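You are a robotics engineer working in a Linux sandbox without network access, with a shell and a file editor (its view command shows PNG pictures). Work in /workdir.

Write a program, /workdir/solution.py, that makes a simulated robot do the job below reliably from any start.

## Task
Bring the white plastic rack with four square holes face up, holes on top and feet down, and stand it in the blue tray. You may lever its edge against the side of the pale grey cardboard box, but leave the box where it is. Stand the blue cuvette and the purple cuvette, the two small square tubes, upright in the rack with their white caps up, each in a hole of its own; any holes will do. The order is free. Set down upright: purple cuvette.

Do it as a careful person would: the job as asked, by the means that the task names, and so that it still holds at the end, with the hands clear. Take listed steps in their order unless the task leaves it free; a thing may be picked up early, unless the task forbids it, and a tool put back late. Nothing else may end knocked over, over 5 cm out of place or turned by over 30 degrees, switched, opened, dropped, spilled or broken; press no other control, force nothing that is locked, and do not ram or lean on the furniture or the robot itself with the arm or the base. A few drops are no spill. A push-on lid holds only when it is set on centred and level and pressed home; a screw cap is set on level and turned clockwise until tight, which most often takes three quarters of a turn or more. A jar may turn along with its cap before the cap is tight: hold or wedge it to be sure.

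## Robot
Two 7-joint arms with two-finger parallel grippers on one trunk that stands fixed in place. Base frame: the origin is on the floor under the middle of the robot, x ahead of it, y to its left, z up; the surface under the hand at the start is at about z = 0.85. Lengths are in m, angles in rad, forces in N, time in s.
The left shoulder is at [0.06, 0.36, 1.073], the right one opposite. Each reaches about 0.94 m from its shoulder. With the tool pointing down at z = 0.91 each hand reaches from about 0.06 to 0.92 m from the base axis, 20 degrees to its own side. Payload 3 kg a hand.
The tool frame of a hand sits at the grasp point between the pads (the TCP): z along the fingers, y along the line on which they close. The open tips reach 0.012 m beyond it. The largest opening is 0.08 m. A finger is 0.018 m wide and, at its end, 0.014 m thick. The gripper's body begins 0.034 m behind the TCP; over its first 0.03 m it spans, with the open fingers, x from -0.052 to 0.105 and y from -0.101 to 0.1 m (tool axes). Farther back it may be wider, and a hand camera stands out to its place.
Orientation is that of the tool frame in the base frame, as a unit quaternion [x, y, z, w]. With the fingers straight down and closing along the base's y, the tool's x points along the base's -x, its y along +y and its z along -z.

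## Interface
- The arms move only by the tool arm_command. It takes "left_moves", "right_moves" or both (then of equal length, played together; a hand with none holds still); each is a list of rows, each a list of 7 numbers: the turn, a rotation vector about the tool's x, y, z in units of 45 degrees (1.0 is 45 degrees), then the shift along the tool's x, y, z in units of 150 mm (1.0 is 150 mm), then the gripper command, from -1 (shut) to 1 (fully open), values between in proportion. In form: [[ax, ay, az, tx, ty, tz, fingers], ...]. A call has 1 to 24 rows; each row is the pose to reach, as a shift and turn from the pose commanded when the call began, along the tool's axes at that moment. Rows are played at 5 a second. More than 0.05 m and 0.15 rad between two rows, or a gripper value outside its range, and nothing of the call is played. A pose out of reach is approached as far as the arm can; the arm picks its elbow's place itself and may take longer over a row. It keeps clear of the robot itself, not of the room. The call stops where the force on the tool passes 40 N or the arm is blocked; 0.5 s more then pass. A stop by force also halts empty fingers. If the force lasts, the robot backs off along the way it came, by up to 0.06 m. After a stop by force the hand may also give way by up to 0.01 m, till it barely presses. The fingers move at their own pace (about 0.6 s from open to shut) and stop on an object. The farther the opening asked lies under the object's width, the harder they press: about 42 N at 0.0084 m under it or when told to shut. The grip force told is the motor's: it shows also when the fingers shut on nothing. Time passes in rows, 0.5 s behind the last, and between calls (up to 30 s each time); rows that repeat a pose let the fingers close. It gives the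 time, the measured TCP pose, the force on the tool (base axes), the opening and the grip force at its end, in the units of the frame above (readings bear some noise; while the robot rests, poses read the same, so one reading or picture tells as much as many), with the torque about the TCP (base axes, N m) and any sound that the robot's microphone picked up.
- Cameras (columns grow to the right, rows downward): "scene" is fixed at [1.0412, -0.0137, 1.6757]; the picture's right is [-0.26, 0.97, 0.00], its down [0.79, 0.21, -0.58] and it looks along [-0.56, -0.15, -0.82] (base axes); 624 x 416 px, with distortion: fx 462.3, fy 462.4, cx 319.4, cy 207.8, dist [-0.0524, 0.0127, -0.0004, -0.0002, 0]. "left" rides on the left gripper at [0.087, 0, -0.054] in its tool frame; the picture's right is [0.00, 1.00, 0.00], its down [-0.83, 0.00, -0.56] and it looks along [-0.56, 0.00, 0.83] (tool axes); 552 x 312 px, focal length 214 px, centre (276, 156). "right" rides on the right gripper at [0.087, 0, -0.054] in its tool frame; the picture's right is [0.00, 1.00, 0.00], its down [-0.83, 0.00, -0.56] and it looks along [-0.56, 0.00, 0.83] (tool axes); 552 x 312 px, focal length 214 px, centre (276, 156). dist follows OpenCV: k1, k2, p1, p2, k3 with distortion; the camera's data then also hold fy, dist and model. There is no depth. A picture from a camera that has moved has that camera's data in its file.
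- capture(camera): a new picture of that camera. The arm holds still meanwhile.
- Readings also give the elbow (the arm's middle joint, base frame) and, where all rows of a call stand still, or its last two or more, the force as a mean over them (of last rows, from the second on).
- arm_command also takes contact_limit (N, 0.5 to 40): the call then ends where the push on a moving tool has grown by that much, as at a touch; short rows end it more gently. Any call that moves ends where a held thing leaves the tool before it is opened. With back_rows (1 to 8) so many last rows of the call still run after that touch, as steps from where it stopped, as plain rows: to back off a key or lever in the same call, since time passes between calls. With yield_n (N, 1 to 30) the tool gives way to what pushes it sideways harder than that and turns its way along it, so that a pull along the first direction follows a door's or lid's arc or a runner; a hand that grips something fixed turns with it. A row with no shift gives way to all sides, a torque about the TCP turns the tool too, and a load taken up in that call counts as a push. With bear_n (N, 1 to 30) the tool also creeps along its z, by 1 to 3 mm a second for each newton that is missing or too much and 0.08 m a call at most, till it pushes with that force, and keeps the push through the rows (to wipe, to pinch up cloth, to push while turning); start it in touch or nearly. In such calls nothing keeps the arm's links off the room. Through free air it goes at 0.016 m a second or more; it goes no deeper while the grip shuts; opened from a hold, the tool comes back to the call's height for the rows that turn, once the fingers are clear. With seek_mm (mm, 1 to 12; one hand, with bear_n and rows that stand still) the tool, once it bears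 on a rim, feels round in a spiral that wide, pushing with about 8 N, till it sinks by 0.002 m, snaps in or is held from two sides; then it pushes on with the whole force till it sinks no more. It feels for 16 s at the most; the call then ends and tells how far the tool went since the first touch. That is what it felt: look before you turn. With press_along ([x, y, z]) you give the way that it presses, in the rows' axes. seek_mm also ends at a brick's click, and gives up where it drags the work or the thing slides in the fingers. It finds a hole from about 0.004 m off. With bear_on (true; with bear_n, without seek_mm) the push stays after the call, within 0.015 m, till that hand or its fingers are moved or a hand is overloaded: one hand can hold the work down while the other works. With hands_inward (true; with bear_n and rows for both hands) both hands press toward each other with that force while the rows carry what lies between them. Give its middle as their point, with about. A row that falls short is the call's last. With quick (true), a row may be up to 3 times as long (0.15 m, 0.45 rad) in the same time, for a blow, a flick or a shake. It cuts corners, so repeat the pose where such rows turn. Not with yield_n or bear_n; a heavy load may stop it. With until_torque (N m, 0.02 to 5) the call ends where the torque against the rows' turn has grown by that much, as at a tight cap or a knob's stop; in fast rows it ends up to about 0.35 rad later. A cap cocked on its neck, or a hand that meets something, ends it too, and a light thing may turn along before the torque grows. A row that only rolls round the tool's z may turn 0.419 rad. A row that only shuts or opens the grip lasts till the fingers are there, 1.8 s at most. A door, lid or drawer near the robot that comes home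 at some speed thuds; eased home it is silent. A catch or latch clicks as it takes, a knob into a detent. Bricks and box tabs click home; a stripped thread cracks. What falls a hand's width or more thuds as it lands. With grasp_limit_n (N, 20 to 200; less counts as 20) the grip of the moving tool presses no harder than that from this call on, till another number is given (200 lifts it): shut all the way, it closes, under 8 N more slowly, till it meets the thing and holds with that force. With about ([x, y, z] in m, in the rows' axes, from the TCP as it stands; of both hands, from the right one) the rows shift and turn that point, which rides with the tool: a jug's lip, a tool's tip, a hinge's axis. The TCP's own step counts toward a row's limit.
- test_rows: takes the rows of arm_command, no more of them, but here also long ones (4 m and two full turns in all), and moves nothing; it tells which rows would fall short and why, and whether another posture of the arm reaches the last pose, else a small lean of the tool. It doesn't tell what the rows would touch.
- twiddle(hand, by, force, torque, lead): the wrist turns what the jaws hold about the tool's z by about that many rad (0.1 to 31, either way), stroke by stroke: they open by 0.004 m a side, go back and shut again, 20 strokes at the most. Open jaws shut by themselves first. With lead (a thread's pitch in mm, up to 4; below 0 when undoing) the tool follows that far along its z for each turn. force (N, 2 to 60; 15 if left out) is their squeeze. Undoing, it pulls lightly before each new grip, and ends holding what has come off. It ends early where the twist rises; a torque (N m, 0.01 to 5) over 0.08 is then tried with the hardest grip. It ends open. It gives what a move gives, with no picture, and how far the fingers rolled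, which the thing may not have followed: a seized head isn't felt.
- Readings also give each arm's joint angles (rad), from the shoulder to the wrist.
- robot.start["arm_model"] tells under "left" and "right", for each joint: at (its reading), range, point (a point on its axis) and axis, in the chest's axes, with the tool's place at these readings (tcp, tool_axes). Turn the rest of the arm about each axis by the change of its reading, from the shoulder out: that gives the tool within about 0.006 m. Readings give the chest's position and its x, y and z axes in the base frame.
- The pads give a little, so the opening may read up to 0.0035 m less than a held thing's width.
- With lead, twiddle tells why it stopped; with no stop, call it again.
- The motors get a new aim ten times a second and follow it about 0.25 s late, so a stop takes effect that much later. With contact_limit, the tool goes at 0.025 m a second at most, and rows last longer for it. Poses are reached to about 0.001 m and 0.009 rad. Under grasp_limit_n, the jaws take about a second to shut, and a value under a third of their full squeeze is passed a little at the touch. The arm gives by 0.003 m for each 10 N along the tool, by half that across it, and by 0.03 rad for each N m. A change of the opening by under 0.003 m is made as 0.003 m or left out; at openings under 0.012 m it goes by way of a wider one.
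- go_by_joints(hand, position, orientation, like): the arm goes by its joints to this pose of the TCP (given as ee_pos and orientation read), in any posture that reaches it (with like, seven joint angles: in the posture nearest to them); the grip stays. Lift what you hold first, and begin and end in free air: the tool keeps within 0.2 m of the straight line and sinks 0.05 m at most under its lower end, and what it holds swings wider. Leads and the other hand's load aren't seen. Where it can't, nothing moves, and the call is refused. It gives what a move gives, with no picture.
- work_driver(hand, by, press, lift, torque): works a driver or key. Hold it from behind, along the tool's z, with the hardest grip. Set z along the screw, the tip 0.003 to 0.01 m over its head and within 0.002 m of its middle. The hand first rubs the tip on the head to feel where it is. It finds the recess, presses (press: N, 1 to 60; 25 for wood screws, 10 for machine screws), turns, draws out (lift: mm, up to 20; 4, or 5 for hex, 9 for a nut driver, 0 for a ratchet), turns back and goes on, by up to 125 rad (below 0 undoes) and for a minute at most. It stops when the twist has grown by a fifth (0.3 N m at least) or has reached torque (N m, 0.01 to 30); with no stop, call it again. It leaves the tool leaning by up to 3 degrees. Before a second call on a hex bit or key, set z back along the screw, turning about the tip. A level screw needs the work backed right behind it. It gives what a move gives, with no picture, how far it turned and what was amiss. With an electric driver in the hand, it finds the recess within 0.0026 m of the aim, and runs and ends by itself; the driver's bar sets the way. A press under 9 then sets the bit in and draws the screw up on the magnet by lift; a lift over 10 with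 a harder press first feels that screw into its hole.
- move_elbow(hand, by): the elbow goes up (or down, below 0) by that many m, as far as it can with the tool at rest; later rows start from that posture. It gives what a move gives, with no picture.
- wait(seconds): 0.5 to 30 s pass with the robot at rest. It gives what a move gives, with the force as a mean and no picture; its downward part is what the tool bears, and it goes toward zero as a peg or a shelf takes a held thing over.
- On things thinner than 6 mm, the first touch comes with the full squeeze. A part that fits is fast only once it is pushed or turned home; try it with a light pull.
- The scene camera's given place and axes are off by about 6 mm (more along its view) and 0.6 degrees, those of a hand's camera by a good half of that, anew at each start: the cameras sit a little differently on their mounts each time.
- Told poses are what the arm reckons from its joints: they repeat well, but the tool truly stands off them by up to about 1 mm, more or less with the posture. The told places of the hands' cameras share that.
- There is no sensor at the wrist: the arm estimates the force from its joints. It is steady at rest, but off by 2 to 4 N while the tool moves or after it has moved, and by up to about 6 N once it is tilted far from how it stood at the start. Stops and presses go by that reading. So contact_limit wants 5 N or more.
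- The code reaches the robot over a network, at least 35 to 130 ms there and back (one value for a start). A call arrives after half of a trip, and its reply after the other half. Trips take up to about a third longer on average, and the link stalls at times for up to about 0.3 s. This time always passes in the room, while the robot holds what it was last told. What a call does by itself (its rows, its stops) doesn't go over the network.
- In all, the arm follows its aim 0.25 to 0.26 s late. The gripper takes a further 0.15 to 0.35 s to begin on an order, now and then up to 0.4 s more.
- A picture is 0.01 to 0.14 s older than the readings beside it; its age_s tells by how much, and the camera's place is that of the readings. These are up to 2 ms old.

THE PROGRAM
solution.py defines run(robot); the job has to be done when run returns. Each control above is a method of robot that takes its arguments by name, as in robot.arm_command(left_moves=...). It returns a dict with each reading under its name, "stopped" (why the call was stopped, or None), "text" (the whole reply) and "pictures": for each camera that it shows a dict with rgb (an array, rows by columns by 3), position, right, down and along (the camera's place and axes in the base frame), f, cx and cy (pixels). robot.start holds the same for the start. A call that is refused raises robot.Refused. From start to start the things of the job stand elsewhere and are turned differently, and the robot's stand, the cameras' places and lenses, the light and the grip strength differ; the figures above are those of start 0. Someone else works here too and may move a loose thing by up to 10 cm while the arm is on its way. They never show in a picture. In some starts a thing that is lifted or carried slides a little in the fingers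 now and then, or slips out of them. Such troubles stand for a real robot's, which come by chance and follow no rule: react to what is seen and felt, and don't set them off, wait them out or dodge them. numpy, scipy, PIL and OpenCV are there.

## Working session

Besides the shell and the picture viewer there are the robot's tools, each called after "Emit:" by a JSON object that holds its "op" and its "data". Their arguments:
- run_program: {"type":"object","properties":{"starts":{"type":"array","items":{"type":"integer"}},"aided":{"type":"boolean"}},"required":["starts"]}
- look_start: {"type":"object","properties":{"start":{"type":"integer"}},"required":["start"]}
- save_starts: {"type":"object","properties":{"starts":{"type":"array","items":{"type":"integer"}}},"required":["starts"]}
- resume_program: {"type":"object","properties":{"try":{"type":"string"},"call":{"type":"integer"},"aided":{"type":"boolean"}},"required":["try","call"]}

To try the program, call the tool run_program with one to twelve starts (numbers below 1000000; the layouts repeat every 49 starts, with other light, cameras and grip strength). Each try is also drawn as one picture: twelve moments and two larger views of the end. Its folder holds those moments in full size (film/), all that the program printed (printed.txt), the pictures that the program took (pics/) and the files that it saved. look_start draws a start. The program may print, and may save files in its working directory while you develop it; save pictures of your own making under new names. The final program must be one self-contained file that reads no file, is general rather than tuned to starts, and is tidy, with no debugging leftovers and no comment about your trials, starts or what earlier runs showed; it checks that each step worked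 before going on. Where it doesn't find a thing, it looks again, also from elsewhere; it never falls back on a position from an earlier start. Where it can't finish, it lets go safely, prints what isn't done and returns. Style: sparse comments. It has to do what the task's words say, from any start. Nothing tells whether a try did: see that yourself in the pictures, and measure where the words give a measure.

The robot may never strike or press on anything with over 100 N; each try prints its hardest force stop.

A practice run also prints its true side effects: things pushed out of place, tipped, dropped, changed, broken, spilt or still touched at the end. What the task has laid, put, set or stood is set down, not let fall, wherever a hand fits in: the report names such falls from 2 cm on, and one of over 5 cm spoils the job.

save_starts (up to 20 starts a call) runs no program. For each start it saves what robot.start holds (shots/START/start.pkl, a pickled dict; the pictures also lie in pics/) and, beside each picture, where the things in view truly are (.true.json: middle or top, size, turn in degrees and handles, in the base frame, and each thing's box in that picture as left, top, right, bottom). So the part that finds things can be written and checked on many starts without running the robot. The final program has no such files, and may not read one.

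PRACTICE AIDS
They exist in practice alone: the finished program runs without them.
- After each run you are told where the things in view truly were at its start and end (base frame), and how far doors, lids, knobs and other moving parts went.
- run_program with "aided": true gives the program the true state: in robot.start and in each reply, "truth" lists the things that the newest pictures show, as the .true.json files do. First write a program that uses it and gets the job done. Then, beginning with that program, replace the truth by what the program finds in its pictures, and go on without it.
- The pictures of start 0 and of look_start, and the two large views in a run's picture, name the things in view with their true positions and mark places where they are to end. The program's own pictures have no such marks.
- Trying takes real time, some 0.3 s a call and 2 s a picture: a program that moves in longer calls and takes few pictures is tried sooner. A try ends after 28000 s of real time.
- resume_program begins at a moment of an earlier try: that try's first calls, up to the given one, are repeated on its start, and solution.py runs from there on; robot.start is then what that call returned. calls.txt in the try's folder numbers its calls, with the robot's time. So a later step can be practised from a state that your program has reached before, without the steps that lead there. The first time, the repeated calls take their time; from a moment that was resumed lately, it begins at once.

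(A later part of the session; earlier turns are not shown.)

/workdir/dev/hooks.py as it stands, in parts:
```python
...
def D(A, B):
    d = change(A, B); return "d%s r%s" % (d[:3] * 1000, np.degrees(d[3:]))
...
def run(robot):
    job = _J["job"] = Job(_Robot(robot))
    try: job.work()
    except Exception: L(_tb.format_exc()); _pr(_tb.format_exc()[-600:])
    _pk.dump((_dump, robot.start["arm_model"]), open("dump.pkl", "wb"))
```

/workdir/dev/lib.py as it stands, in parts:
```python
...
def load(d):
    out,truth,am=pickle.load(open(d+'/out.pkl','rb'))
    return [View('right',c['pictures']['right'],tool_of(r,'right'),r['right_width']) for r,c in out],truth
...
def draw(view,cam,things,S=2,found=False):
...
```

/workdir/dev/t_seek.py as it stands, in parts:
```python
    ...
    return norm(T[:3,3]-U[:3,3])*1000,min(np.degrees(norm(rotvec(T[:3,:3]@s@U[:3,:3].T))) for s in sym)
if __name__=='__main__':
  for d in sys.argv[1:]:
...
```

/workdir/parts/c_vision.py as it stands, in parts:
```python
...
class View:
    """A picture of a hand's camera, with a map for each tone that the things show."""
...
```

```bash
cd /workdir; grep -v "refit" runs/008_start2/log.txt | cut -c1-250 | head -90
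```

```text
  17.0 c015 seek box 4v (799.1 -199.7 908.6|x -0.01 -1.00 -0.00 z -0.00 -0.00 1.00) q0.77/322 ERR[-0.9  0.3 -1.4] tilt0 
  17.0 c015 seek tray 4v (476.5 13.6 857.8|x 1.00 0.01 0.00 z -0.00 -0.00 1.00) q0.99/329 
  17.0 c015 seek rack 4v (697.1 -199.4 922.3|x 0.42 -0.00 0.91 z -0.91 0.00 0.42) q0.81/534 ERR[-0.9  0.6 -0.7] tilt65 [2.3s]
  17.0 c015 seek purple 4v (530.3 -243.6 856.3|x -0.02 1.00 0.00 z 0.00 -0.00 1.00) q0.88/200 ERR[0.3 0.4 0.3] tilt89 
  17.0 c015 seek blue 4v (510.2 -124.4 856.3|x -0.02 1.00 0.00 z -0.00 -0.00 1.00) q0.92/200 ERR[ 0.2 -0.4  0.3] tilt89 
  17.0 c015 identify missing [] box:0.97 tray:0.99 rack:0.81 purple:0.88 blue:0.92 undone ['rack', 'purple', 'blue'] [4.5s]
  28.1 c021 calibrate [ 2.6 -5.1 -5.   0.1  1.8  6.6] [ 0.6 -0.2 -2.4 -2.8 -4.1 -4.5] 
  28.1 c022 plan_pick right rack at (697.1 -199.6 922.5|x 0.42 -0.00 0.91 z -0.91 0.00 0.42) tool (693.2 -199.6 925.7|x 0.64 -0.00 0.77 z 0.77 -0.00 -0.64) grip (0.0 -0.0 5.0|x 0.97 -0.00 -0.26 z -0.26 0.00 -0.97) open 0.050 
  36.1 c027    arm_command right {'contact_limit': 9} z0.9247 w0.0500 0.1 [-0.2, 2.1, -2.0] []
  41.5 c031    arm_command right {'grasp_limit_n': 40} z0.9247 w0.0320 41.9 [-0.6, 2.2, -2.4] []
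  44.9 c033 in_hand rack (-0.8 -0.3 4.2|x 0.97 -0.00 -0.26 z -0.26 -0.00 -0.97) d[ 0.1 -0.3 -0.5] r[-0.2 -0.  -0.2] q0.62/94 ERR[ 0.2  0.5 -2.4] tilt65 
  44.9 c034 plan_place right tray (476.0 13.7 864.0|x 1.00 0.01 0.00 z -0.00 -0.00 1.00) tool (477.9 13.5 902.9|x 0.97 0.01 -0.26 z -0.26 -0.00 -0.97) top 0.989 
  49.3 c036 in_hand rack (-1.2 -0.4 5.1|x 0.97 -0.00 -0.26 z -0.26 0.00 -0.97) d[-0.4 -0.1  0.9] r[ 0.2 -0.   0.1] q0.79/94 ERR[-2.5  0.2 -1.3] tilt1 
  50.5 c038 in_hand rack (-1.0 -0.7 4.8|x 0.97 -0.00 -0.26 z -0.26 0.00 -0.97) d[ 0.2 -0.3 -0.3] r[-0. -0. -0.] q0.80/93 ERR[-1.9  0.1 -0.9] tilt0 
  50.5 c039    arm_command right {'contact_limit': 6} z0.8684 w0.0320 41.7 [-0.2, -1.0, 0.0] ["stopped in row 11 (right hand): the force on the tool changed by as much as was asked; the commanded pose now lies on the row's line, as far along as the t
  53.6 c039 lower 0.5 
  57.0 c043 plan_pick right blue at (509.9 -124.2 856.1|x -0.01 1.00 0.00 z -0.00 -0.00 1.00) tool (509.8 -102.9 865.1|x -0.01 0.97 -0.26 z 0.00 -0.26 -0.97) grip (-18.3 -0.0 14.2|x 0.97 -0.00 -0.26 z -0.26 0.00 -0.97) open 0.031 
  60.7 c045 seek purple 1v none 
  61.7 c047    arm_command right {'contact_limit': 9} z0.8653 w0.0310 0.1 [0.0, -0.5, 0.0] []
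  67.4 c051    arm_command right {'grasp_limit_n': 28} z0.8648 w0.0122 22.5 [0.9, -0.5, -0.6] []
  71.1 c053 in_hand blue (-19.9 -1.0 15.0|x 0.96 0.01 -0.26 z -0.26 -0.00 -0.96) d[-1.7 -1.   1.2] r[0.  0.5 0.5] q0.86/18 ERR[-0.5 -1.9 -1. ] tilt89 
  71.1 c054   test: right hand would fall short: row 12, 13, 14, 15, 16, 17, 18, 19, 20, 21, 22, 23, 24 (row 12: joint 2, 7 at its end (1 is at the shoulder); short by 0.003 m and 
  71.1 c054 way_to NONE (496.9 -139.2 934.1|x -0.01 0.26 0.96 z 0.00 0.96 -0.26) q[-0.4  0.5  1.1  2.2 -0.7  1.  -3.6] 
  71.1 c054 way_to NONE (522.1 -138.4 934.1|x 0.12 0.23 0.96 z 0.48 0.84 -0.26) q[-0.4  0.5  1.1  2.2 -0.7  1.  -3.6] 
  71.1 c055 plan_place right bench (526.1 -130.0 876.0|x 0.00 0.00 1.00 z -1.00 0.00 0.00) tool (516.8 -130.8 934.1|x 0.26 0.01 0.96 z 0.96 -0.00 -0.26) top 0.964 
  78.8 c058 in_hand blue (-19.3 -0.8 14.8|x 0.97 0.01 -0.26 z -0.26 -0.00 -0.97) d[ 0.6  0.2 -0.3] r[ 0.  -0.3  0. ] q0.79/15 ERR[ 0.2  0.6 -1.6] tilt1 
  80.0 c060 in_hand blue (-19.0 -0.9 14.4|x 0.97 0.01 -0.26 z -0.26 -0.00 -0.97) d[ 0.3 -0.1 -0.4] r[ 0. -0.  0.] q0.79/15 ERR[ 1.   0.1 -1. ] tilt1 
  80.0 c061    arm_command right {'contact_limit': 6} z0.8969 w0.0122 22.5 [0.4, 2.5, -2.7] ["stopped in row 12 (right hand): the force on the tool changed by as much as was asked; the commanded pose now lies on the row's line, as far along as the to
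  83.2 c061 lower -1.2 
  86.5 c065 plan_pick right blue at (526.5 -130.6 876.0|x -0.00 -0.00 1.00 z -1.00 0.00 -0.00) tool (526.5 -130.6 898.0|x 1.00 -0.00 0.00 z 0.00 0.00 -1.00) grip (0.0 0.0 22.0|x -0.00 0.00 -1.00 z -1.00 0.00 0.00) open 0.031 
  91.1 c069    arm_command right {'contact_limit': 9} z0.8978 w0.0302 0.0 [1.4, -0.2, -0.3] []
  96.6 c073    arm_command right {'grasp_limit_n': 28} z0.8977 w0.0122 24.7 [-0.1, -0.4, -0.4] []
 100.3 c075 in_hand blue (-0.6 -0.4 22.8|x 0.00 -0.00 -1.00 z -1.00 0.00 -0.00) d[-1.1 -0.4  1. ] r[-0.  0. -0.] q0.86/28 ERR[-1.2  0.3 -0.9] tilt1 
 100.3 c076 plan_place right hole (425.6 15.6 884.7|x -0.00 -0.00 1.00 z -1.00 -0.00 -0.00) tool (426.0 15.2 942.4|x 1.00 0.00 0.01 z 0.01 0.00 -1.00) top 0.972 
 103.8 c078 in_hand blue (-0.9 0.1 22.7|x -0.00 -0.00 -1.00 z -1.00 0.00 0.00) d[-0.3  0.5 -0. ] r[-0.1  0.3  0. ] q0.77/27 ERR[-1.9  0.9 -1.8] tilt0 
 104.7 c080 in_hand blue (-1.0 -0.2 23.0|x -0.01 -0.00 -1.00 z -1.00 0.00 0.01) d[-0.1 -0.3  0.3] r[ 0.1  0.2 -0. ] q0.81/29 ERR[-1.9  0.1 -1.5] tilt0 
 107.2 c084    arm_command right {'contact_limit': 6} z0.9048 w0.0122 25.8 [0.1, -0.1, -0.5] []
 110.8 c084 lower -2.8 
 114.1 c090 plan_pick right purple at (529.8 -243.7 856.1|x -0.01 1.00 0.00 z 0.00 -0.00 1.00) tool (529.6 -221.6 865.9|x -0.01 0.91 -0.42 z 0.00 -0.42 -0.91) grip (-15.9 0.0 18.2|x 0.91 -0.00 -0.42 z -0.42 0.00 -0.91) open 0.031 
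 119.9 c095    arm_command right {'contact_limit': 9} z0.8660 w0.0311 0.1 [2.2, 0.3, -1.2] []
 125.0 c099    arm_command right {'grasp_limit_n': 28} z0.8659 w0.0122 23.0 [0.8, 0.0, -0.9] []
 128.7 c101 in_hand purple (-15.2 0.4 18.1|x 0.89 0.00 -0.45 z -0.45 -0.01 -0.89) d[ 0.9  0.4 -0.1] r[-0.3  1.9  0.4] q0.39/10 ERR[ 0.7  0.3 -0.6] tilt89 
 128.7 c101 way_to NONE (526.1 -259.8 933.2|x -0.00 0.42 0.91 z 0.00 0.91 -0.42) q[-0.9  1.1  1.5  2.2 -1.4  1.7 -3.5] 
 128.7 c102   test: right hand would fall short: row 13, 14, 15, 16, 17, 18, 19, 20, 21, 22, 23, 24 (row 13: joint 7 at its end (1 is at the shoulder); short by 0.0 m and 2.827 rad
 128.7 c102 way_to NONE (531.0 -258.5 933.2|x -0.21 0.36 0.91 z -0.45 0.79 -0.42) q[-0.9  1.1  1.5  2.2 -1.4  1.7 -3.5] 
 128.7 c102 way_to NONE (521.2 -258.5 933.2|x 0.21 0.36 0.91 z 0.45 0.79 -0.42) q[-0.9  1.1  1.5  2.2 -1.4  1.7 -3.5] 
 128.7 c103 plan_place right bench (526.1 -250.0 876.0|x 0.00 -0.00 1.00 z -0.87 0.50 0.00) tool (517.6 -245.1 933.2|x 0.36 -0.21 0.91 z 0.79 -0.45 -0.42) top 0.963 
 135.8 c106 in_hand purple (-23.9 -0.0 22.4|x 0.93 0.01 -0.36 z -0.36 -0.01 -0.93) d[-7.8 -0.   4.2] r[-0.1 -3.9  0.7] q0.59/12 ERR[ 0.5 -1.3 -9.2] tilt1 
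 135.8 c107 plan_place right bench (526.1 -250.0 876.0|x 0.00 -0.00 1.00 z -0.87 0.50 0.00) tool (515.4 -243.6 941.3|x 0.31 -0.17 0.93 z 0.81 -0.47 -0.36) top 0.971 
 137.6 c109 in_hand purple (-23.7 -0.0 22.6|x 0.94 0.01 -0.35 z -0.35 -0.01 -0.94) d[0.2 0.  0.2] r[ 0.  -0.4 -0. ] q0.54/10 ERR[ 0.8 -1.5 -9. ] tilt4 
 138.8 c111 in_hand purple (-23.8 -0.0 22.4|x 0.94 0.01 -0.35 z -0.35 -0.01 -0.94) d[-0.1 -0.  -0.1] r[ 0.  -0.2 -0. ] q0.49/9 ERR[ 1.  -1.3 -9.5] tilt5 
 138.8 c112    arm_command right {'contact_limit': 6} z0.9025 w0.0122 23.4 [1.8, 2.4, -3.9] []
 141.7 c112 lower -3.6 
 145.0 c116 plan_pick right purple at (527.6 -250.6 876.0|x 0.00 -0.00 1.00 z -0.88 0.48 0.00) tool (527.6 -250.6 898.0|x 0.88 -0.48 -0.00 z -0.00 0.00 -1.00) grip (0.0 -0.0 22.0|x -0.00 -0.00 -1.00 z -1.00 0.00 0.00) open 0.031 
 149.0 c120    arm_command right {'contact_limit': 9} z0.8981 w0.0302 0.1 [-0.4, -0.4, -0.7] []
 151.8 c121    arm_command right {'grasp_limit_n': 28} z0.8980 w0.0122 24.8 [-0.5, -1.0, -0.7] []
 155.8 c123 in_hand purple (-0.7 -0.3 23.0|x -0.00 0.00 -1.00 z -1.00 0.00 0.00) d[-1.3 -0.3  1. ] r[ 0.1  0.  -0. ] q0.84/29 ERR[-1.4  0.6 -0.4] tilt1 
 155.8 c124 plan_place right hole (494.6 15.9 884.9|x -0.01 -0.00 1.00 z -1.00 -0.01 -0.01) tool (495.2 15.5 942.9|x 1.00 0.01 0.00 z 0.00 -0.00 -1.00) top 0.973 
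 155.8 c125    arm_command right {} z0.9723 w0.0005 0.1 [0.2, -0.2, -0.2] ['stopped in row 8 (right hand): the held thing left the tool; the commanded pose is now the measured one']
 157.9 c125 PRINT Setback: the purple has left the fingers
 170.4 c135 seek purple 3v (559.3 -186.9 856.3|x 0.91 -0.41 0.00 z -0.00 0.00 1.00) q0.86/150 ERR[0.3 0.1 0.3] tilt89 
 170.4 c135 seek blue 3v (373.4 -25.6 869.6|x -0.31 0.95 -0.06 z 0.25 0.14 0.96) q0.45/48 ERR[-54.6 -40.6 -13.4] tilt0 
 170.4 c135 identify missing ['blue'] box:0.99 tray:0.98 rack:0.96 purple:0.86 undone ['purple', 'blue'] 
 174.1 c138 seek blue 4v (364.9 65.4 856.4|x -0.07 -1.00 -0.00 z -0.00 -0.00 1.00) q0.78/41 ERR[-63.1  50.4 -26.6] tilt0 
 174.1 c138 identify missing [] box:0.98 tray:0.98 rack:0.93 purple:0.86 blue:0.78 undone ['purple', 'blue'] 
 174.1 c138 plan_pick right blue at (364.9 65.4 856.4|x -0.07 -1.00 -0.00 z -0.00 -0.00 1.00) NONE 
 174.1 c139 plan_pick right purple at (559.4 -186.8 856.3|x 0.91 -0.41 0.00 z -0.00 -0.00 1.00) tool (578.8 -195.6 865.1|x 0.88 -0.40 -0.26 z -0.24 0.11 -0.97) grip (-18.3 0.0 14.1|x 0.97 -0.00 -0.26 z -0.26 0.00 -0.97) open 0.031 
 179.6 c143    arm_command right {'contact_limit': 9} z0.8649 w0.0322 0.1 [0.0, -0.3, 0.7] []
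 184.9 c147    arm_command right {'grasp_limit_n': 28} z0.8654 w0.0122 23.4 [0.1, -1.2, 0.2] []
 188.8 c149 in_hand purple (-18.4 0.0 14.1|x 0.97 -0.00 -0.25 z -0.25 0.00 -0.97) d[-0.2  0.  -0.1] r[ 0.  0. -0.] q0.27/10 ERR[-0.2 -0.4 -0.1] tilt89 
 188.8 c150 plan_place right bench (556.1 -190.0 876.0|x 0.00 -0.00 1.00 z -0.87 0.50 0.00) tool (548.1 -185.4 932.2|x 0.22 -0.13 0.97 z 0.84 -0.48 -0.25) top 0.962 
 188.8 c151    arm_command right {} z0.9326 w0.0067 0.0 [2.8, 1.6, -2.2] ['stopped in row 16 (right hand): the held thing left the tool; the commanded pose is now the measured one']
 193.1 c151 PRINT Setback: the arm was stopped: stopped in row 16 (right hand): the held thing left the tool; the commanded pose is now the measured one
 193.1 c152 plan_place right bench (556.1 -190.0 876.0|x 0.00 -0.00 1.00 z -0.87 0.50 0.00) tool (548.1 -185.4 932.2|x 0.22 -0.13 0.97 z 0.84 -0.48 -0.25) top 0.963 
 194.6 c153 PRINT Setback: the purple has left the fingers
 207.4 c163 seek purple 3v (525.5 -208.2 856.3|x -0.97 -0.26 0.00 z -0.26 0.97 0.00) q0.78/150 ERR[-0.5  0.8  0.3] tilt89 
 207.4 c163 seek blue 3v (374.9 -25.6 857.6|x -0.25 0.88 -0.40 z 0.95 0.31 0.09) q0.43/51 ERR[-53.1 -40.6 -25.4] tilt0 
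 207.4 c163 identify missing ['blue'] box:0.99 tray:0.92 rack:0.97 purple:0.78 undone ['purple', 'blue'] 
 211.1 c166 seek blue 4v (362.7 69.4 855.2|x 0.21 -0.97 0.09 z -0.10 0.07 0.99) q0.66/44 ERR[-65.3  54.4 -27.8] tilt0 
 211.1 c166 identify missing [] box:0.98 tray:0.93 rack:0.94 purple:0.81 blue:0.66 undone ['purple', 'blue'] 
 211.1 c167 plan_pick right blue at (362.7 69.4 855.2|x 0.21 -0.97 0.09 z -0.10 0.07 0.99) tool (366.8 48.6 867.4|x 0.23 -0.94 -0.25 z 0.02 0.26 -0.96) grip (-17.4 0.4 17.1|x 0.94 0.00 -0.34 z -0.34 0.00 -0.94) open 0.031 
 216.6 c170 seek blue 1v (470.1 51.6 878.6|x -0.91 0.36 -0.23 z -0.08 0.39 0.92) q0.35/50 ERR[42.1 36.6 -4.4] tilt0 
 216.6 c170 PRINT Setback: the blue is not where it was
 227.7 c179 seek blue 3v (375.4 -26.2 858.1|x -0.19 0.85 -0.49 z 0.35 0.53 0.78) q0.40/51 ERR[-52.6 -41.2 -24.9] tilt0 
 227.7 c179 identify missing ['blue'] box:0.99 tray:0.99 rack:0.96 purple:0.76 undone ['purple', 'blue'] 
 231.0 c182 seek blue 4v (365.1 63.1 856.4|x 0.06 -1.00 0.00 z -1.00 -0.06 -0.00) q0.70/44 ERR[-62.9  48.1 -26.6] tilt0 
 231.0 c182 identify missing [] box:0.98 tray:0.98 rack:0.93 purple:0.80 blue:0.70 undone ['purple', 'blue'] 
 231.0 c182 plan_pick right blue at (365.1 63.1 856.4|x 0.06 -1.00 0.00 z -1.00 -0.06 -0.00) NONE 
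 231.0 c183 plan_pick right purple at (525.4 -208.4 856.3|x -0.97 -0.24 0.00 z -0.24 0.97 0.00) tool (503.9 -213.7 865.9|x -0.88 -0.22 -0.42 z 0.41 0.10 -0.91) grip (-16.0 -0.0 18.1|x 0.91 0.00 -0.42 z 0.00 1.00 0.00) open 0.031 
 238.7 c188    arm_command right {'contact_limit': 9} z0.8660 w0.0308 0.1 [-0.8, 1.0, -1.2] []
```

```bash
cd /workdir; grep -v "refit" runs/008_start4/log.txt | cut -c1-250 | head -110
```

```text
  18.0 c016 seek box 4v (801.5 -199.8 909.9|x 0.01 1.00 -0.00 z 0.00 0.00 1.00) q0.66/321 ERR[ 1.5  0.2 -0.1] tilt0 
  18.0 c016 seek tray 4v (617.3 15.6 858.0|x 1.00 0.01 0.00 z -0.00 -0.00 1.00) q0.98/408 ERR[-0.7 -1.4 -0. ] tilt0 
  18.0 c016 seek rack 4v (697.6 -200.1 923.3|x 0.42 -0.00 0.91 z -0.91 0.00 0.42) q0.81/533 ERR[-0.4 -0.1  0.3] tilt65 [2.2s]
  18.0 c016 seek purple 4v (530.2 -244.0 856.4|x -0.02 1.00 0.00 z 1.00 0.02 0.00) q0.88/200 ERR[ 0.2 -0.   0.4] tilt89 
  18.0 c016 seek blue 4v (510.1 -124.7 856.5|x -0.03 1.00 0.00 z 1.00 0.03 0.00) q0.89/200 ERR[ 0.1 -0.7  0.5] tilt89 
  18.0 c016 identify missing [] box:0.98 tray:0.98 rack:0.82 purple:0.88 blue:0.89 undone ['rack', 'purple', 'blue'] [4.4s]
  28.8 c022 calibrate [ 1.2 -0.9  1.3 -1.   3.6  0.4] [ 0.1 -1.7 -2.8  2.   2.6 -1.3] 
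  28.8 c023 plan_pick right rack at (697.6 -200.3 923.1|x 0.42 -0.00 0.91 z -0.91 0.00 0.42) tool (693.8 -200.3 926.3|x -0.64 0.00 -0.77 z 0.77 -0.00 -0.64) grip (0.0 0.0 5.0|x -0.97 -0.00 -0.26 z 0.26 -0.00 -0.97) open 0.050 
  33.3 c027    arm_command right {'contact_limit': 9} z0.9262 w0.0499 0.0 [-0.7, -0.5, -0.5] []
  38.5 c031    arm_command right {'grasp_limit_n': 40} z0.9260 w0.0320 27.0 [0.9, 0.0, 0.4] []
  41.8 c033 in_hand rack (-0.1 -0.9 4.5|x -0.96 -0.01 -0.27 z 0.27 -0.00 -0.96) d[ 0.3 -0.9 -0.6] r[-0.3 -0.4  0.5] q0.64/75 ERR[ 1.5 -1.2  0.4] tilt65 
  41.8 c034 plan_place right tray (617.3 15.5 864.0|x 1.00 0.01 0.00 z -0.00 -0.00 1.00) tool (618.4 16.4 903.4|x -0.96 -0.02 0.27 z -0.27 -0.00 -0.96) top 1.031 
  46.0 c036 in_hand rack (0.1 -0.4 4.0|x -0.96 -0.00 -0.27 z 0.27 -0.01 -0.96) d[ 0.3  0.5 -0.6] r[-0.1  0.2 -0.5] q0.83/75 ERR[ 0.6 -0.4 -0.6] tilt0 
  47.1 c038 in_hand rack (0.2 -0.5 4.5|x -0.96 0.00 -0.27 z 0.27 -0.01 -0.96) d[ 0.  -0.2  0.5] r[-0.2  0.  -0.3] q0.85/75 ERR[ 0.9 -0.7 -0.1] tilt0 
  47.1 c039    arm_command right {'contact_limit': 6} z0.8684 w0.0320 26.7 [-1.7, -0.5, 0.7] ["stopped in row 11 (right hand): the force on the tool changed by as much as was asked; the commanded pose now lies on the row's line, as far along as the t
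  50.0 c039 lower 0.2 
  53.1 c043 plan_pick right blue at (510.1 -124.9 856.6|x -0.01 1.00 0.00 z 1.00 0.01 -0.00) tool (509.9 -103.7 865.1|x -0.01 0.97 -0.26 z 0.00 -0.26 -0.97) grip (-18.4 0.0 13.7|x 0.97 -0.00 -0.26 z 0.00 1.00 0.00) open 0.031 
  59.7 c049    arm_command right {'contact_limit': 9} z0.8652 w0.0309 0.2 [0.2, 1.3, -1.1] []
  64.7 c053    arm_command right {'grasp_limit_n': 28} z0.8650 w0.0122 26.4 [-0.5, 0.4, -2.5] []
  68.2 c055 in_hand blue (-19.3 -3.2 15.5|x 0.96 0.01 -0.27 z -0.01 1.00 0.01) d[-1.1 -3.2  2. ] r[0.4 0.7 0.4] q0.61/23 ERR[-3.7 -1.9 -0.7] tilt89 
  68.2 c056 plan_place right bench (530.1 -130.0 876.0|x -0.00 0.00 1.00 z 0.87 -0.50 0.00) tool (527.8 -139.9 933.8|x 0.13 0.24 0.96 z 0.49 0.83 -0.27) top 0.964 
  73.3 c058 in_hand blue (-19.3 -3.4 14.8|x 0.96 0.01 -0.26 z -0.01 1.00 0.01) d[ 0.  -0.2 -0.8] r[-0.  -0.4 -0. ] q0.27/23 ERR[-2.4  1.8 -1.1] tilt1 
  74.5 c060 in_hand blue (-19.0 -0.6 15.0|x 0.97 0.00 -0.26 z -0.00 1.00 0.01) d[ 0.3  2.6 -0.6] r[-0.  -0.6 -0.2] q0.71/14 ERR[ 0.2  0.4 -1.3] tilt1 
  76.0 c063    arm_command right {'contact_limit': 6} z0.8971 w0.0122 27.0 [1.3, 1.7, 0.6] ["stopped in row 12 (right hand): the force on the tool changed by as much as was asked; the commanded pose now lies on the row's line, as far along as the too
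  79.0 c063 lower -1.2 
  82.1 c067   test: right hand would fall short: row 15, 16, 17, 18, 19, 20, 21, 22, 23, 24 (row 15: joint 5, 6 at its end (1 is at the shoulder); short by 0.002 m and 0.873 rad; a
  82.1 c068 plan_pick right blue at (529.9 -129.7 876.1|x 0.00 0.00 1.00 z 0.86 -0.51 -0.00) tool (529.9 -129.7 898.1|x -0.86 0.51 0.00 z -0.00 -0.00 -1.00) grip (0.0 0.0 22.0|x -0.00 -0.00 -1.00 z -1.00 0.00 0.00) open 0.031 
  88.2 c072    arm_command right {'contact_limit': 9} z0.8981 w0.0312 0.0 [-1.2, 1.2, -1.2] []
  93.2 c076    arm_command right {'grasp_limit_n': 28} z0.8981 w0.0122 26.7 [-3.1, 1.6, -1.5] []
  96.5 c078 in_hand blue (-0.6 -0.7 22.2|x 0.01 0.00 -1.00 z -1.00 0.00 -0.01) d[-1.  -0.7  0.1] r[ 0.1 -0.1 -0. ] q0.90/26 ERR[ 0.4 -1.7 -0.1] tilt0 
  96.5 c079 plan_place right hole (567.7 17.9 884.6|x -0.00 -0.00 1.00 z 1.00 0.01 0.00) tool (567.2 18.4 941.7|x -1.00 -0.01 0.01 z -0.01 0.00 -1.00) top 0.972 
  99.7 c081 in_hand blue (-0.9 -1.0 22.9|x 0.01 0.00 -1.00 z -1.00 0.00 -0.01) d[-0.3 -0.3  0.8] r[ 0.2 -0.  -0. ] q0.83/27 ERR[ 0.9 -1.1 -1. ] tilt0 
 102.1 c085 in_hand blue (-0.9 -0.5 22.8|x 0.00 0.00 -1.00 z -1.00 0.00 -0.00) d[-0.1  0.5 -0.1] r[-0.1  0.1  0. ] q0.50/26 ERR[ 1.7 -0.7 -1.1] tilt0 
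 104.4 c089 in_hand blue (-0.7 -0.8 22.9|x 0.00 0.00 -1.00 z -1.00 0.00 -0.00) d[ 0.3 -0.2  0.1] r[-0.1  0.  -0. ] q0.75/26 ERR[ 1.  -1.  -0.5] tilt0 
 106.9 c093 in_hand blue (-1.0 -0.9 22.7|x 0.00 0.00 -1.00 z -1.00 0.00 -0.00) d[-0.3 -0.1 -0.2] r[ 0. -0. -0.] q0.57/26 ERR[ 1.9 -1.2 -0.8] tilt0 
 109.2 c097    arm_command right {'contact_limit': 6} z0.9052 w0.0122 27.0 [-1.6, 0.5, 3.9] []
 112.8 c097 lower -2.3 
 116.1 c101 plan_pick right purple at (530.0 -244.4 856.4|x -0.01 1.00 0.00 z 1.00 0.01 0.00) tool (529.9 -222.3 865.9|x -0.01 0.91 -0.42 z 0.00 -0.42 -0.91) grip (-16.1 -0.0 17.9|x 0.91 0.00 -0.42 z 0.00 1.00 0.00) open 0.031 
 120.8 c105    arm_command right {'contact_limit': 9} z0.8659 w0.0312 0.1 [-1.6, 0.8, -1.7] []
 125.8 c109    arm_command right {'grasp_limit_n': 28} z0.8655 w0.0122 27.0 [-0.4, -0.3, -1.0] []
 129.1 c111 in_hand purple (-21.3 0.0 21.3|x 0.90 -0.00 -0.44 z -0.00 1.00 -0.00) d[-4.5  0.   3.6] r[-0.2  1.6  0.1] q0.32/11 ERR[ 0.1 -6.2 -1.1] tilt90 
 129.1 c112 plan_place right bench (530.1 -250.0 876.0|x -0.00 0.00 1.00 z 1.00 -0.00 0.00) tool (530.1 -259.0 933.6|x -0.00 0.42 0.91 z 0.00 0.91 -0.42) top 0.964 
 134.2 c114 in_hand purple (-14.3 -1.4 16.3|x 0.90 0.01 -0.44 z -0.00 1.00 0.01) d[ 2.4 -1.4 -1.4] r[0.6 1.1 0.2] q0.77/19 ERR[-1.4 -1.   3.4] tilt1 
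 136.0 c117 in_hand purple (-9.2 -1.9 12.2|x 0.89 0.01 -0.45 z -0.02 1.00 -0.00) d[ 5.2 -0.5 -4.2] r[-0.7  0.7  0.7] q0.77/19 ERR[-2.  -2.1  9.6] tilt1 
 136.8 c119    arm_command right {'contact_limit': 6} z0.8992 w0.0122 27.1 [1.2, 1.0, 0.2] ["stopped in row 2 (right hand): the force on the tool changed by as much as was asked; the commanded pose now lies on the row's line, as far along as the tool
 137.9 c119 lower 9.5 
 137.9 c120 in_hand purple (-9.0 -0.6 12.4|x 0.89 0.01 -0.45 z -0.01 1.00 -0.00) d[0.1 1.3 0.2] r[-0.   0.  -0.1] q0.69/10 ERR[-0.6 -1.7  9.6] tilt1 
 140.2 c124    arm_command right {'contact_limit': 6} z0.8993 w0.0122 27.0 [1.8, 0.9, 0.0] ["stopped in row 2 (right hand): the force on the tool changed by as much as was asked; the commanded pose now lies on the row's line, as far along as the tool
 141.2 c124 lower 9.7 
 142.1 c126 in_hand purple (-9.1 -0.6 12.4|x 0.89 0.01 -0.45 z -0.01 1.00 -0.00) d[-0. -0.  0.] r[-0.   0.1  0. ] q0.67/9 ERR[-0.7 -1.7  9.6] tilt1 
 142.1 c127    arm_command right {'contact_limit': 6} z0.8993 w0.0122 27.6 [2.0, -0.5, -1.7] ["stopped in row 3 (right hand): the force on the tool changed by as much as was asked; the commanded pose now lies on the row's line, as far along as the to
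 143.3 c127 lower 9.6 
 144.3 c128 PRINT Setback: the purple does not come down on its place
 148.9 c131 in_hand purple (-6.8 -1.2 13.7|x 0.90 -0.00 -0.43 z -0.00 1.00 -0.01) d[ 2.3 -0.6  1.3] r[-0.6 -1.1 -0.5] q0.29/15 ERR[-10.1  -1.3   4.6] tilt65 
 151.4 c134 in_hand purple (-12.4 -1.4 14.5|x 0.89 0.01 -0.45 z -0.01 1.00 0.01) d[-3.3 -0.7  2.1] r[ 0.4 -0.1 -0.2] q0.74/17 ERR[-3.5  2.9  3.4] tilt65 
 158.6 c139 in_hand purple (-12.2 -1.0 15.1|x 0.90 0.01 -0.44 z -0.01 1.00 0.01) d[0.1 0.3 0.7] r[-0.  -0.5 -0.1] q0.71/14 ERR[ 0.9 -4.6  2.3] tilt64 
 158.6 c139 seek blue 3v (568.5 -9.1 858.7|x -0.99 -0.03 -0.10 z -0.09 0.70 0.70) q0.45/86 ERR[  1.5 -28.1 -24.3] tilt0 
 158.6 c139 identify missing [] box:0.99 tray:0.96 rack:0.98 blue:0.55 undone ['purple'] 
 158.6 c140 plan_place right bench (590.1 -340.0 876.0|x 0.00 0.00 1.00 z -1.00 0.00 0.00) tool (589.2 -331.8 928.7|x 0.01 -0.44 0.90 z -0.01 -0.90 -0.44) top 1.169 
 164.7 c142 in_hand purple (-12.2 -1.7 15.6|x 0.90 0.01 -0.44 z -0.01 1.00 0.00) d[ 0.1 -0.6  0.5] r[-0.  0. -0.] q0.70/18 ERR[ 1.3 -0.5  4.6] tilt1 
 165.9 c144 in_hand purple (-12.2 -1.7 15.7|x 0.90 0.01 -0.44 z -0.01 1.00 0.01) d[-0.   0.   0.1] r[ 0.1 -0.2  0.1] q0.79/19 ERR[0.8 0.1 4.6] tilt1 
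 165.9 c145    arm_command right {'contact_limit': 6} z0.8987 w0.0122 27.3 [-1.3, -0.1, 0.0] ["stopped in row 5 (right hand): the force on the tool changed by as much as was asked; the commanded pose now lies on the row's line, as far along as the to
 167.5 c145 lower 4.8 
 168.2 c147 in_hand purple (-12.4 -1.4 15.8|x 0.90 0.01 -0.44 z -0.01 1.00 0.01) d[-0.1  0.3  0.1] r[ 0.  -0.1  0. ] q0.65/15 ERR[1.5 0.2 4.7] tilt1 
 168.2 c148    arm_command right {'contact_limit': 6} z0.8986 w0.0122 27.0 [-2.0, 0.3, 0.1] ["stopped in row 4 (right hand): the force on the tool changed by as much as was asked; the commanded pose now lies on the row's line, as far along as the too
 169.7 c148 lower 4.6 
 170.4 c150 in_hand purple (-12.7 -1.7 15.7|x 0.90 0.01 -0.43 z -0.01 1.00 0.01) d[-0.3 -0.3 -0.2] r[ 0.1 -0.2  0.1] q0.76/19 ERR[ 1.1 -0.2  4. ] tilt0 
 170.4 c151    arm_command right {'contact_limit': 6} z0.8987 w0.0122 27.0 [-0.8, -1.5, -0.6] ["stopped in row 6 (right hand): the force on the tool changed by as much as was asked; the commanded pose now lies on the row's line, as far along as the t
 172.2 c151 lower 4.5 
 173.2 c152 PRINT Setback: the purple does not come down on its place
 181.2 c156 in_hand purple (-13.2 -1.7 15.5|x 0.90 0.01 -0.44 z -0.01 1.00 0.01) d[-0.6  0.  -0.2] r[0.  0.2 0. ] q0.23/19 ERR[-3.3 -1.8  2.2] tilt65 
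 183.9 c159 in_hand purple (-12.9 -1.0 15.8|x 0.90 0.01 -0.44 z -0.01 1.00 0.01) d[-0.3  0.7  0.2] r[ 0.   0.4 -0. ] q0.67/16 ERR[-3.1  2.2  2.7] tilt65 
 190.4 c163 in_hand purple (-12.8 -0.7 16.2|x 0.90 0.01 -0.44 z -0.01 1.00 0.01) d[0.1 0.3 0.4] r[ 0.  -0.1 -0. ] q0.65/11 ERR[ 0.6 -3.8  2.1] tilt65 
 190.4 c163 seek blue 3v (567.7 -9.7 861.9|x -1.00 0.02 -0.09 z -0.05 0.73 0.68) q0.50/100 ERR[  0.7 -28.7 -21.1] tilt0 
 190.4 c163 identify missing [] box:0.99 tray:0.90 rack:0.98 blue:0.65 undone ['purple'] 
 190.4 c164 plan_place right bench (590.1 -340.0 876.0|x 0.00 0.00 1.00 z -1.00 0.00 0.00) tool (589.6 -331.0 929.6|x 0.01 -0.44 0.90 z -0.01 -0.90 -0.44) top 1.170 
 196.5 c166 in_hand purple (-12.9 -1.5 16.2|x 0.90 0.01 -0.44 z -0.01 1.00 0.01) d[-0.1 -0.8  0. ] r[-0.1 -0.1 -0.2] q0.72/18 ERR[ 0.4 -0.5  4. ] tilt1 
 198.4 c169 in_hand purple (-13.1 -1.6 16.2|x 0.90 0.01 -0.43 z -0.01 1.00 0.01) d[-0.2 -0.1 -0. ] r[ 0.1 -0.3  0.1] q0.78/18 ERR[1.5 0.1 3.3] tilt0 
 199.2 c171    arm_command right {'contact_limit': 6} z0.8986 w0.0122 26.7 [0.4, 0.4, 0.3] ["stopped in row 6 (right hand): the force on the tool changed by as much as was asked; the commanded pose now lies on the row's line, as far along as the tool
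 200.9 c171 lower 3.8 
 204.2 c175 plan_pick right purple at (588.8 -339.9 876.0|x -0.00 -0.00 1.00 z -1.00 0.01 -0.00) tool (588.8 -339.9 898.0|x 1.00 -0.01 0.00 z 0.00 0.00 -1.00) grip (0.0 0.0 22.0|x -0.00 0.00 -1.00 z -1.00 0.00 0.00) open 0.031 
 208.2 c178    arm_command right {'contact_limit': 9} z0.8972 w0.0312 0.0 [-0.5, 0.9, -0.8] []
 213.5 c182    arm_command right {'grasp_limit_n': 28} z0.8976 w0.0122 26.5 [-1.2, 0.3, -0.8] []
 216.8 c184 in_hand purple (-1.7 0.9 22.1|x 0.00 -0.00 -1.00 z -1.00 -0.00 -0.00) d[-1.4  0.9  0.5] r[-0.2 -0.2  0. ] q0.82/24 ERR[-1.  -0.8 -0.5] tilt2 
 216.8 c185 plan_place right hole (634.8 18.8 885.8|x 0.00 -0.00 1.00 z -1.00 -0.01 0.00) tool (636.6 19.6 942.9|x 1.00 0.01 -0.00 z -0.00 0.00 -1.00) top 0.973 
 221.9 c187 in_hand purple (-1.7 0.7 22.6|x -0.00 -0.01 -1.00 z -1.00 -0.00 0.00) d[ 0.  -0.3  0.5] r[-0.2  0.1 -0. ] q0.88/25 ERR[-0.6 -0.5 -1. ] tilt1 
 223.5 c190 in_hand purple (-2.1 0.3 22.3|x -0.00 -0.01 -1.00 z -1.00 -0.00 0.00) d[-0.4 -0.3 -0.2] r[ 0.1  0.  -0. ] q0.67/27 ERR[-0.9 -0.7 -1.1] tilt1 
 225.8 c194    arm_command right {'contact_limit': 6} z0.9047 w0.0122 26.8 [-0.4, 1.5, 0.7] []
 229.4 c194 lower -3.1 
 232.7 c197 seek purple 1v (628.5 19.6 889.9|x 0.27 0.17 0.95 z -0.00 -0.98 0.18) q0.34/40 ERR[-6.5  0.6  6.9] tilt0 
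 232.7 c197 PRINT Setback: the purple is not where it was
 232.7 c198   test: right hand would fall short: row 23, 24 (row 23: joint 2, 7 at its end (1 is at the shoulder); short by 0.004 m and 1.152 rad; another posture of the arm reache
 232.7 c198 way_to NONE (470.0 -170.0 1200.0|x -1.00 0.00 0.00 z 0.00 0.00 -1.00) q[ 1.2  0.7 -0.7  1.6  0.5  1.1 -2.9] 
 232.7 c199   test: right hand would fall short: row 17, 18, 19, 20, 21, 22, 23, 24 (row 17: joint 7 at its end (1 is at the shoulder); short by 0.001 m and 1.274 rad; another post
 232.7 c199 way_to NONE (520.0 -20.0 1200.0|x -0.64 0.77 0.00 z 0.00 0.00 -1.00) q[ 1.2  0.7 -0.7  1.6  0.5  1.1 -2.9] 
 244.1 c208 identify missing [] box:0.97 tray:0.81 rack:0.92 blue:0.81 purple:0.76 undone ['blue'] 
 244.1 c209 plan_pick right blue at (564.7 21.2 880.1|x -0.00 -0.00 1.00 z 1.00 -0.01 0.00) tool (564.7 21.2 902.1|x 1.00 -0.01 0.00 z 0.00 0.00 -1.00) grip (0.0 0.0 22.0|x -0.00 0.00 -1.00 z 1.00 -0.00 -0.00) open 0.031 
 253.1 c216    arm_command right {'contact_limit': 9} z0.9022 w0.0304 0.0 [-1.1, 0.4, -2.0] []
 258.2 c220    arm_command right {'grasp_limit_n': 28} z0.9019 w0.0130 27.1 [-0.6, 0.1, -1.3] []
 261.5 c222 in_hand blue (6.4 -0.1 26.5|x 0.39 0.00 -0.92 z 0.92 -0.00 0.39) d[ 5.9 -0.1  4.8] r[  0.3 -23.5  -0.1] q0.58/35 ERR[ 3.3 -0.8 -8.9] tilt1 
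 261.5 c223 plan_place right hole (566.6 19.2 885.9|x 0.00 0.00 1.00 z 1.00 0.01 -0.00) tool (550.3 19.1 942.8|x 0.92 0.01 0.39 z 0.39 -0.00 -0.92) top 0.973 
 263.8 c225 in_hand blue (6.6 -0.6 26.4|x 0.38 0.00 -0.92 z 0.92 -0.00 0.38) d[ 0.2 -0.5 -0.1] r[-0.1  0.6 -0. ] q0.59/36 ERR[ 6.4 -0.3 -6.6] tilt25 
 266.2 c229 in_hand blue (1.7 -0.2 25.6|x 0.17 0.01 -0.99 z 0.99 -0.01 0.17) d[-4.9  0.4 -0.8] r[ 0.5 13.  -0.3] q0.60/30 ERR[ 1.5 -0.3 -8.4] tilt24 
 267.3 c230 PRINT Setback: the blue is no longer over its hole
 267.3 c231 plan_place right hole (566.9 17.9 885.1|x -0.00 0.00 1.00 z 1.00 0.01 0.00) tool (561.0 18.1 945.1|x 0.99 0.00 0.17 z 0.17 -0.01 -0.99) top 0.975 
 269.2 c233 in_hand blue (2.9 -0.1 17.7|x -0.02 0.01 -1.00 z 1.00 -0.01 -0.02) d[ 1.2  0.1 -7.9] r[ 0.2 10.8 -0.1] q0.84/28 ERR[-0.4 -0.4 -0.7] tilt11 
 269.2 c234 plan_place right hole (566.5 18.3 885.2|x -0.00 0.00 1.00 z 1.00 0.01 0.00) tool (564.0 18.5 937.9|x 1.00 -0.00 -0.02 z -0.02 -0.02 -1.00) top 0.975 
 271.2 c236 in_hand blue (2.5 -0.2 17.9|x -0.02 0.01 -1.00 z 1.00 -0.01 -0.02) d[-0.3 -0.2  0.2] r[ 0.  -0.1  0. ] q0.73/27 ERR[ 0.1 -0.2 -0.2] tilt0 
 273.6 c240 in_hand blue (2.7 0.0 18.2|x -0.02 0.01 -1.00 z 1.00 -0.01 -0.02) d[0.2 0.3 0.3] r[-0.1  0.2  0. ] q0.63/26 ERR[-0.1 -0.3 -0. ] tilt0 
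 276.0 c244    arm_command right {'contact_limit': 6} z0.9008 w0.0130 27.4 [-0.2, 0.3, 0.1] []
```

```bash
cd /workdir; cat > dev/show.py <<'E'
# show.py out run n[,x0,y0,x1,y1,scale] ... : pictures of a run by call number, with the believed poses drawn
exec(open('/workdir/dev/lib.py').read())
def views_of(run):
    dump,am=pickle.load(open(f'/workdir/runs/{run}/dump.pkl','rb')); return {d['n']:d for d in dump},am
def view_of(d):
    t=d['told']; return View(d['hand'],dict(rgb=d['rgb'],right=t[:3,0],down=t[:3,1],along=t[:3,2],position=t[:3,3],f=d.get('f',214.0),cx=276,cy=156),d['tool'],d['width'])
if __name__=='__main__':
    out=sys.argv[1]; ims=[]; cols=int(sys.argv[2]); run=None
    for a in sys.argv[3:]:
        if 'start' in a: run=a; D,_=views_of(run); continue
        mark=a.endswith('m'); p=[float(x) for x in a.rstrip('m').split(',')]; d=D[int(p[0])]; S=int(p[5]) if len(p)>5 else 1
        v=view_of(d); th=dict(d['pose']); 
        if d['hand'] in d['held']: n,g=d['held'][d['hand']]; th[n]=d['tool']@g
        im=draw(v,v.told@d['mount'][d['hand']],th if mark else {},S)
        if len(p)>1: im=im[int(p[2])*S:int(p[4])*S,int(p[1])*S:int(p[3])*S]
        im=im.copy(); cv2.putText(im,f"{run[4:]} {int(p[0])}",(2,12),0,0.45,(0,255,255),1); ims.append(im)
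    h=max(i.shape[0] for i in ims); w=max(i.shape[1] for i in ims); rows=-(-len(ims)//cols)
    M=np.zeros((rows*h,cols*w,3),np.uint8)
    for k,i in enumerate(ims): M[k//cols*h:k//cols*h+i.shape[0],k%cols*w:k%cols*w+i.shape[1]]=i
    cv2.imwrite(out,M)
E
cat start0/pics/000_right.json; python3 dev/show.py /tmp/a.png 4 008_start2 101,226,90,326,210,3 106,226,90,326,210,3 109,226,90,326,210,3 58,226,90,326,210,3 008_start4 111,226,90,326,210,3 117,226,90,326,210,3 142,226,90,326,210,3 222,226,90,326,210,3; python3 dev/show.py /tmp/b.png 2 008_start2 129 132 135 138
```

```text
{"position": [0.396, -0.3762, 1.2727], "right": [-0.0003, 1.0, 0.001], "down": [0.8263, -0.0002, 0.5632], "along": [0.5632, 0.001, -0.8263], "f": 214.0, "cx": 276.0, "cy": 156.0, "age_s": 0.034}
```

View /tmp/a.png

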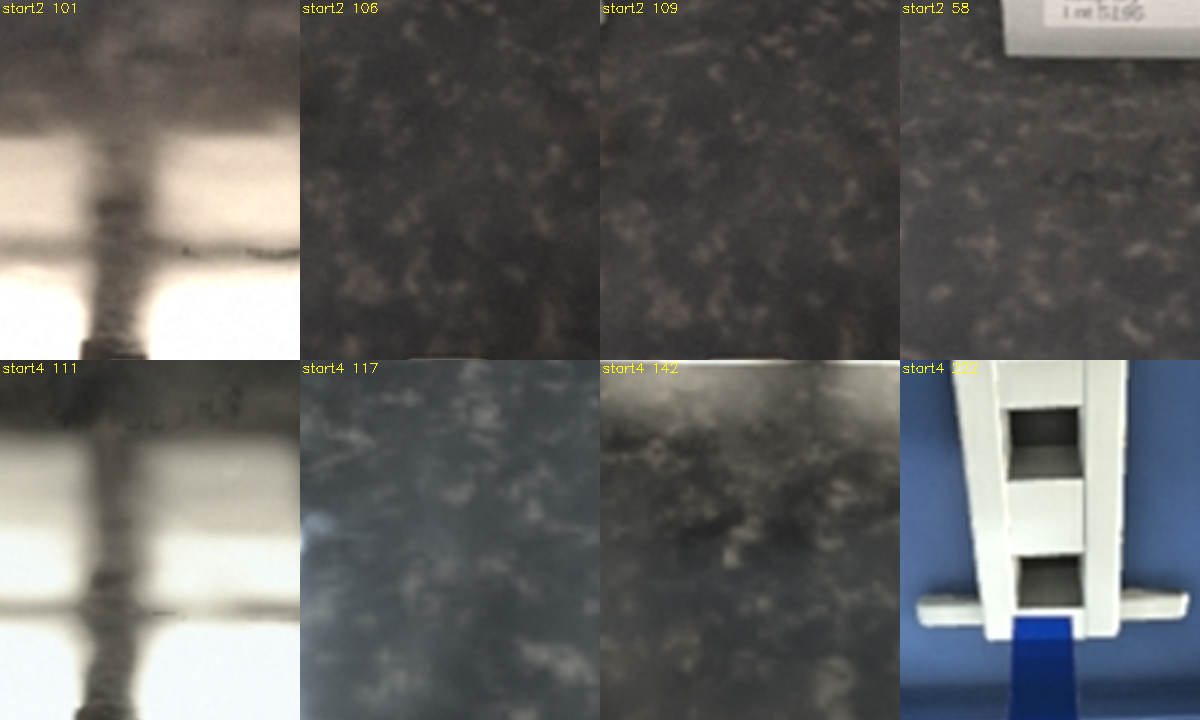

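View /tmp/b.png

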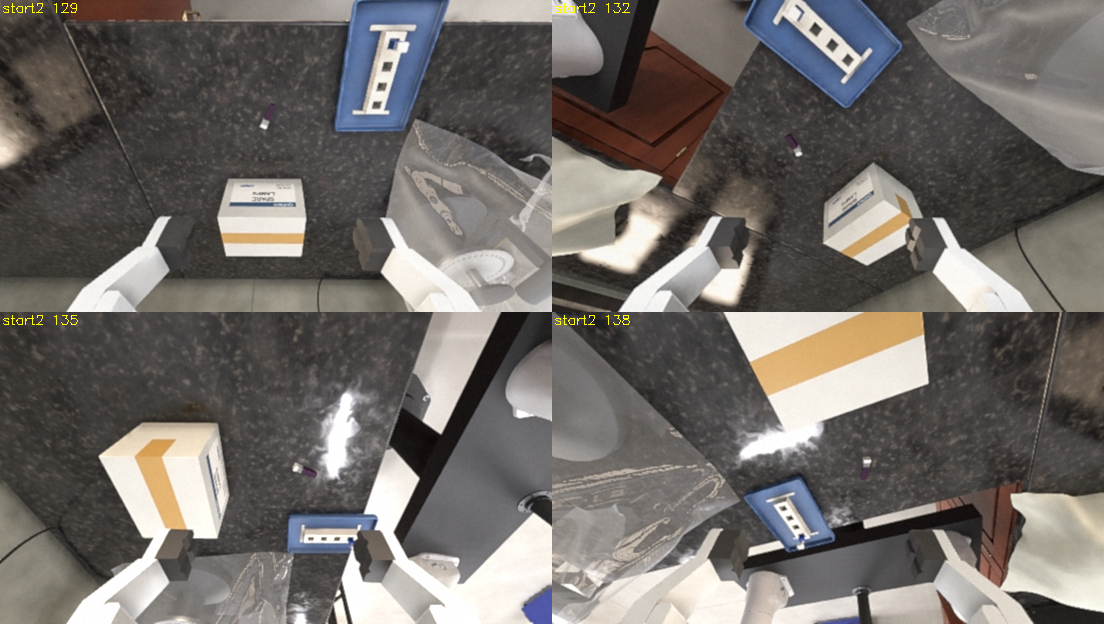

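```bash
cd /workdir; python3 dev/show.py /tmp/a.png 4 008_start2 101,226,190,326,300,3m 106,226,190,326,300,3m 109,226,190,326,300,3 58,226,190,326,300,3 008_start4 111,226,190,326,300,3 117,226,190,326,300,3m 142,226,190,326,300,3 222,226,190,326,300,3
```

```text
(no output)
```

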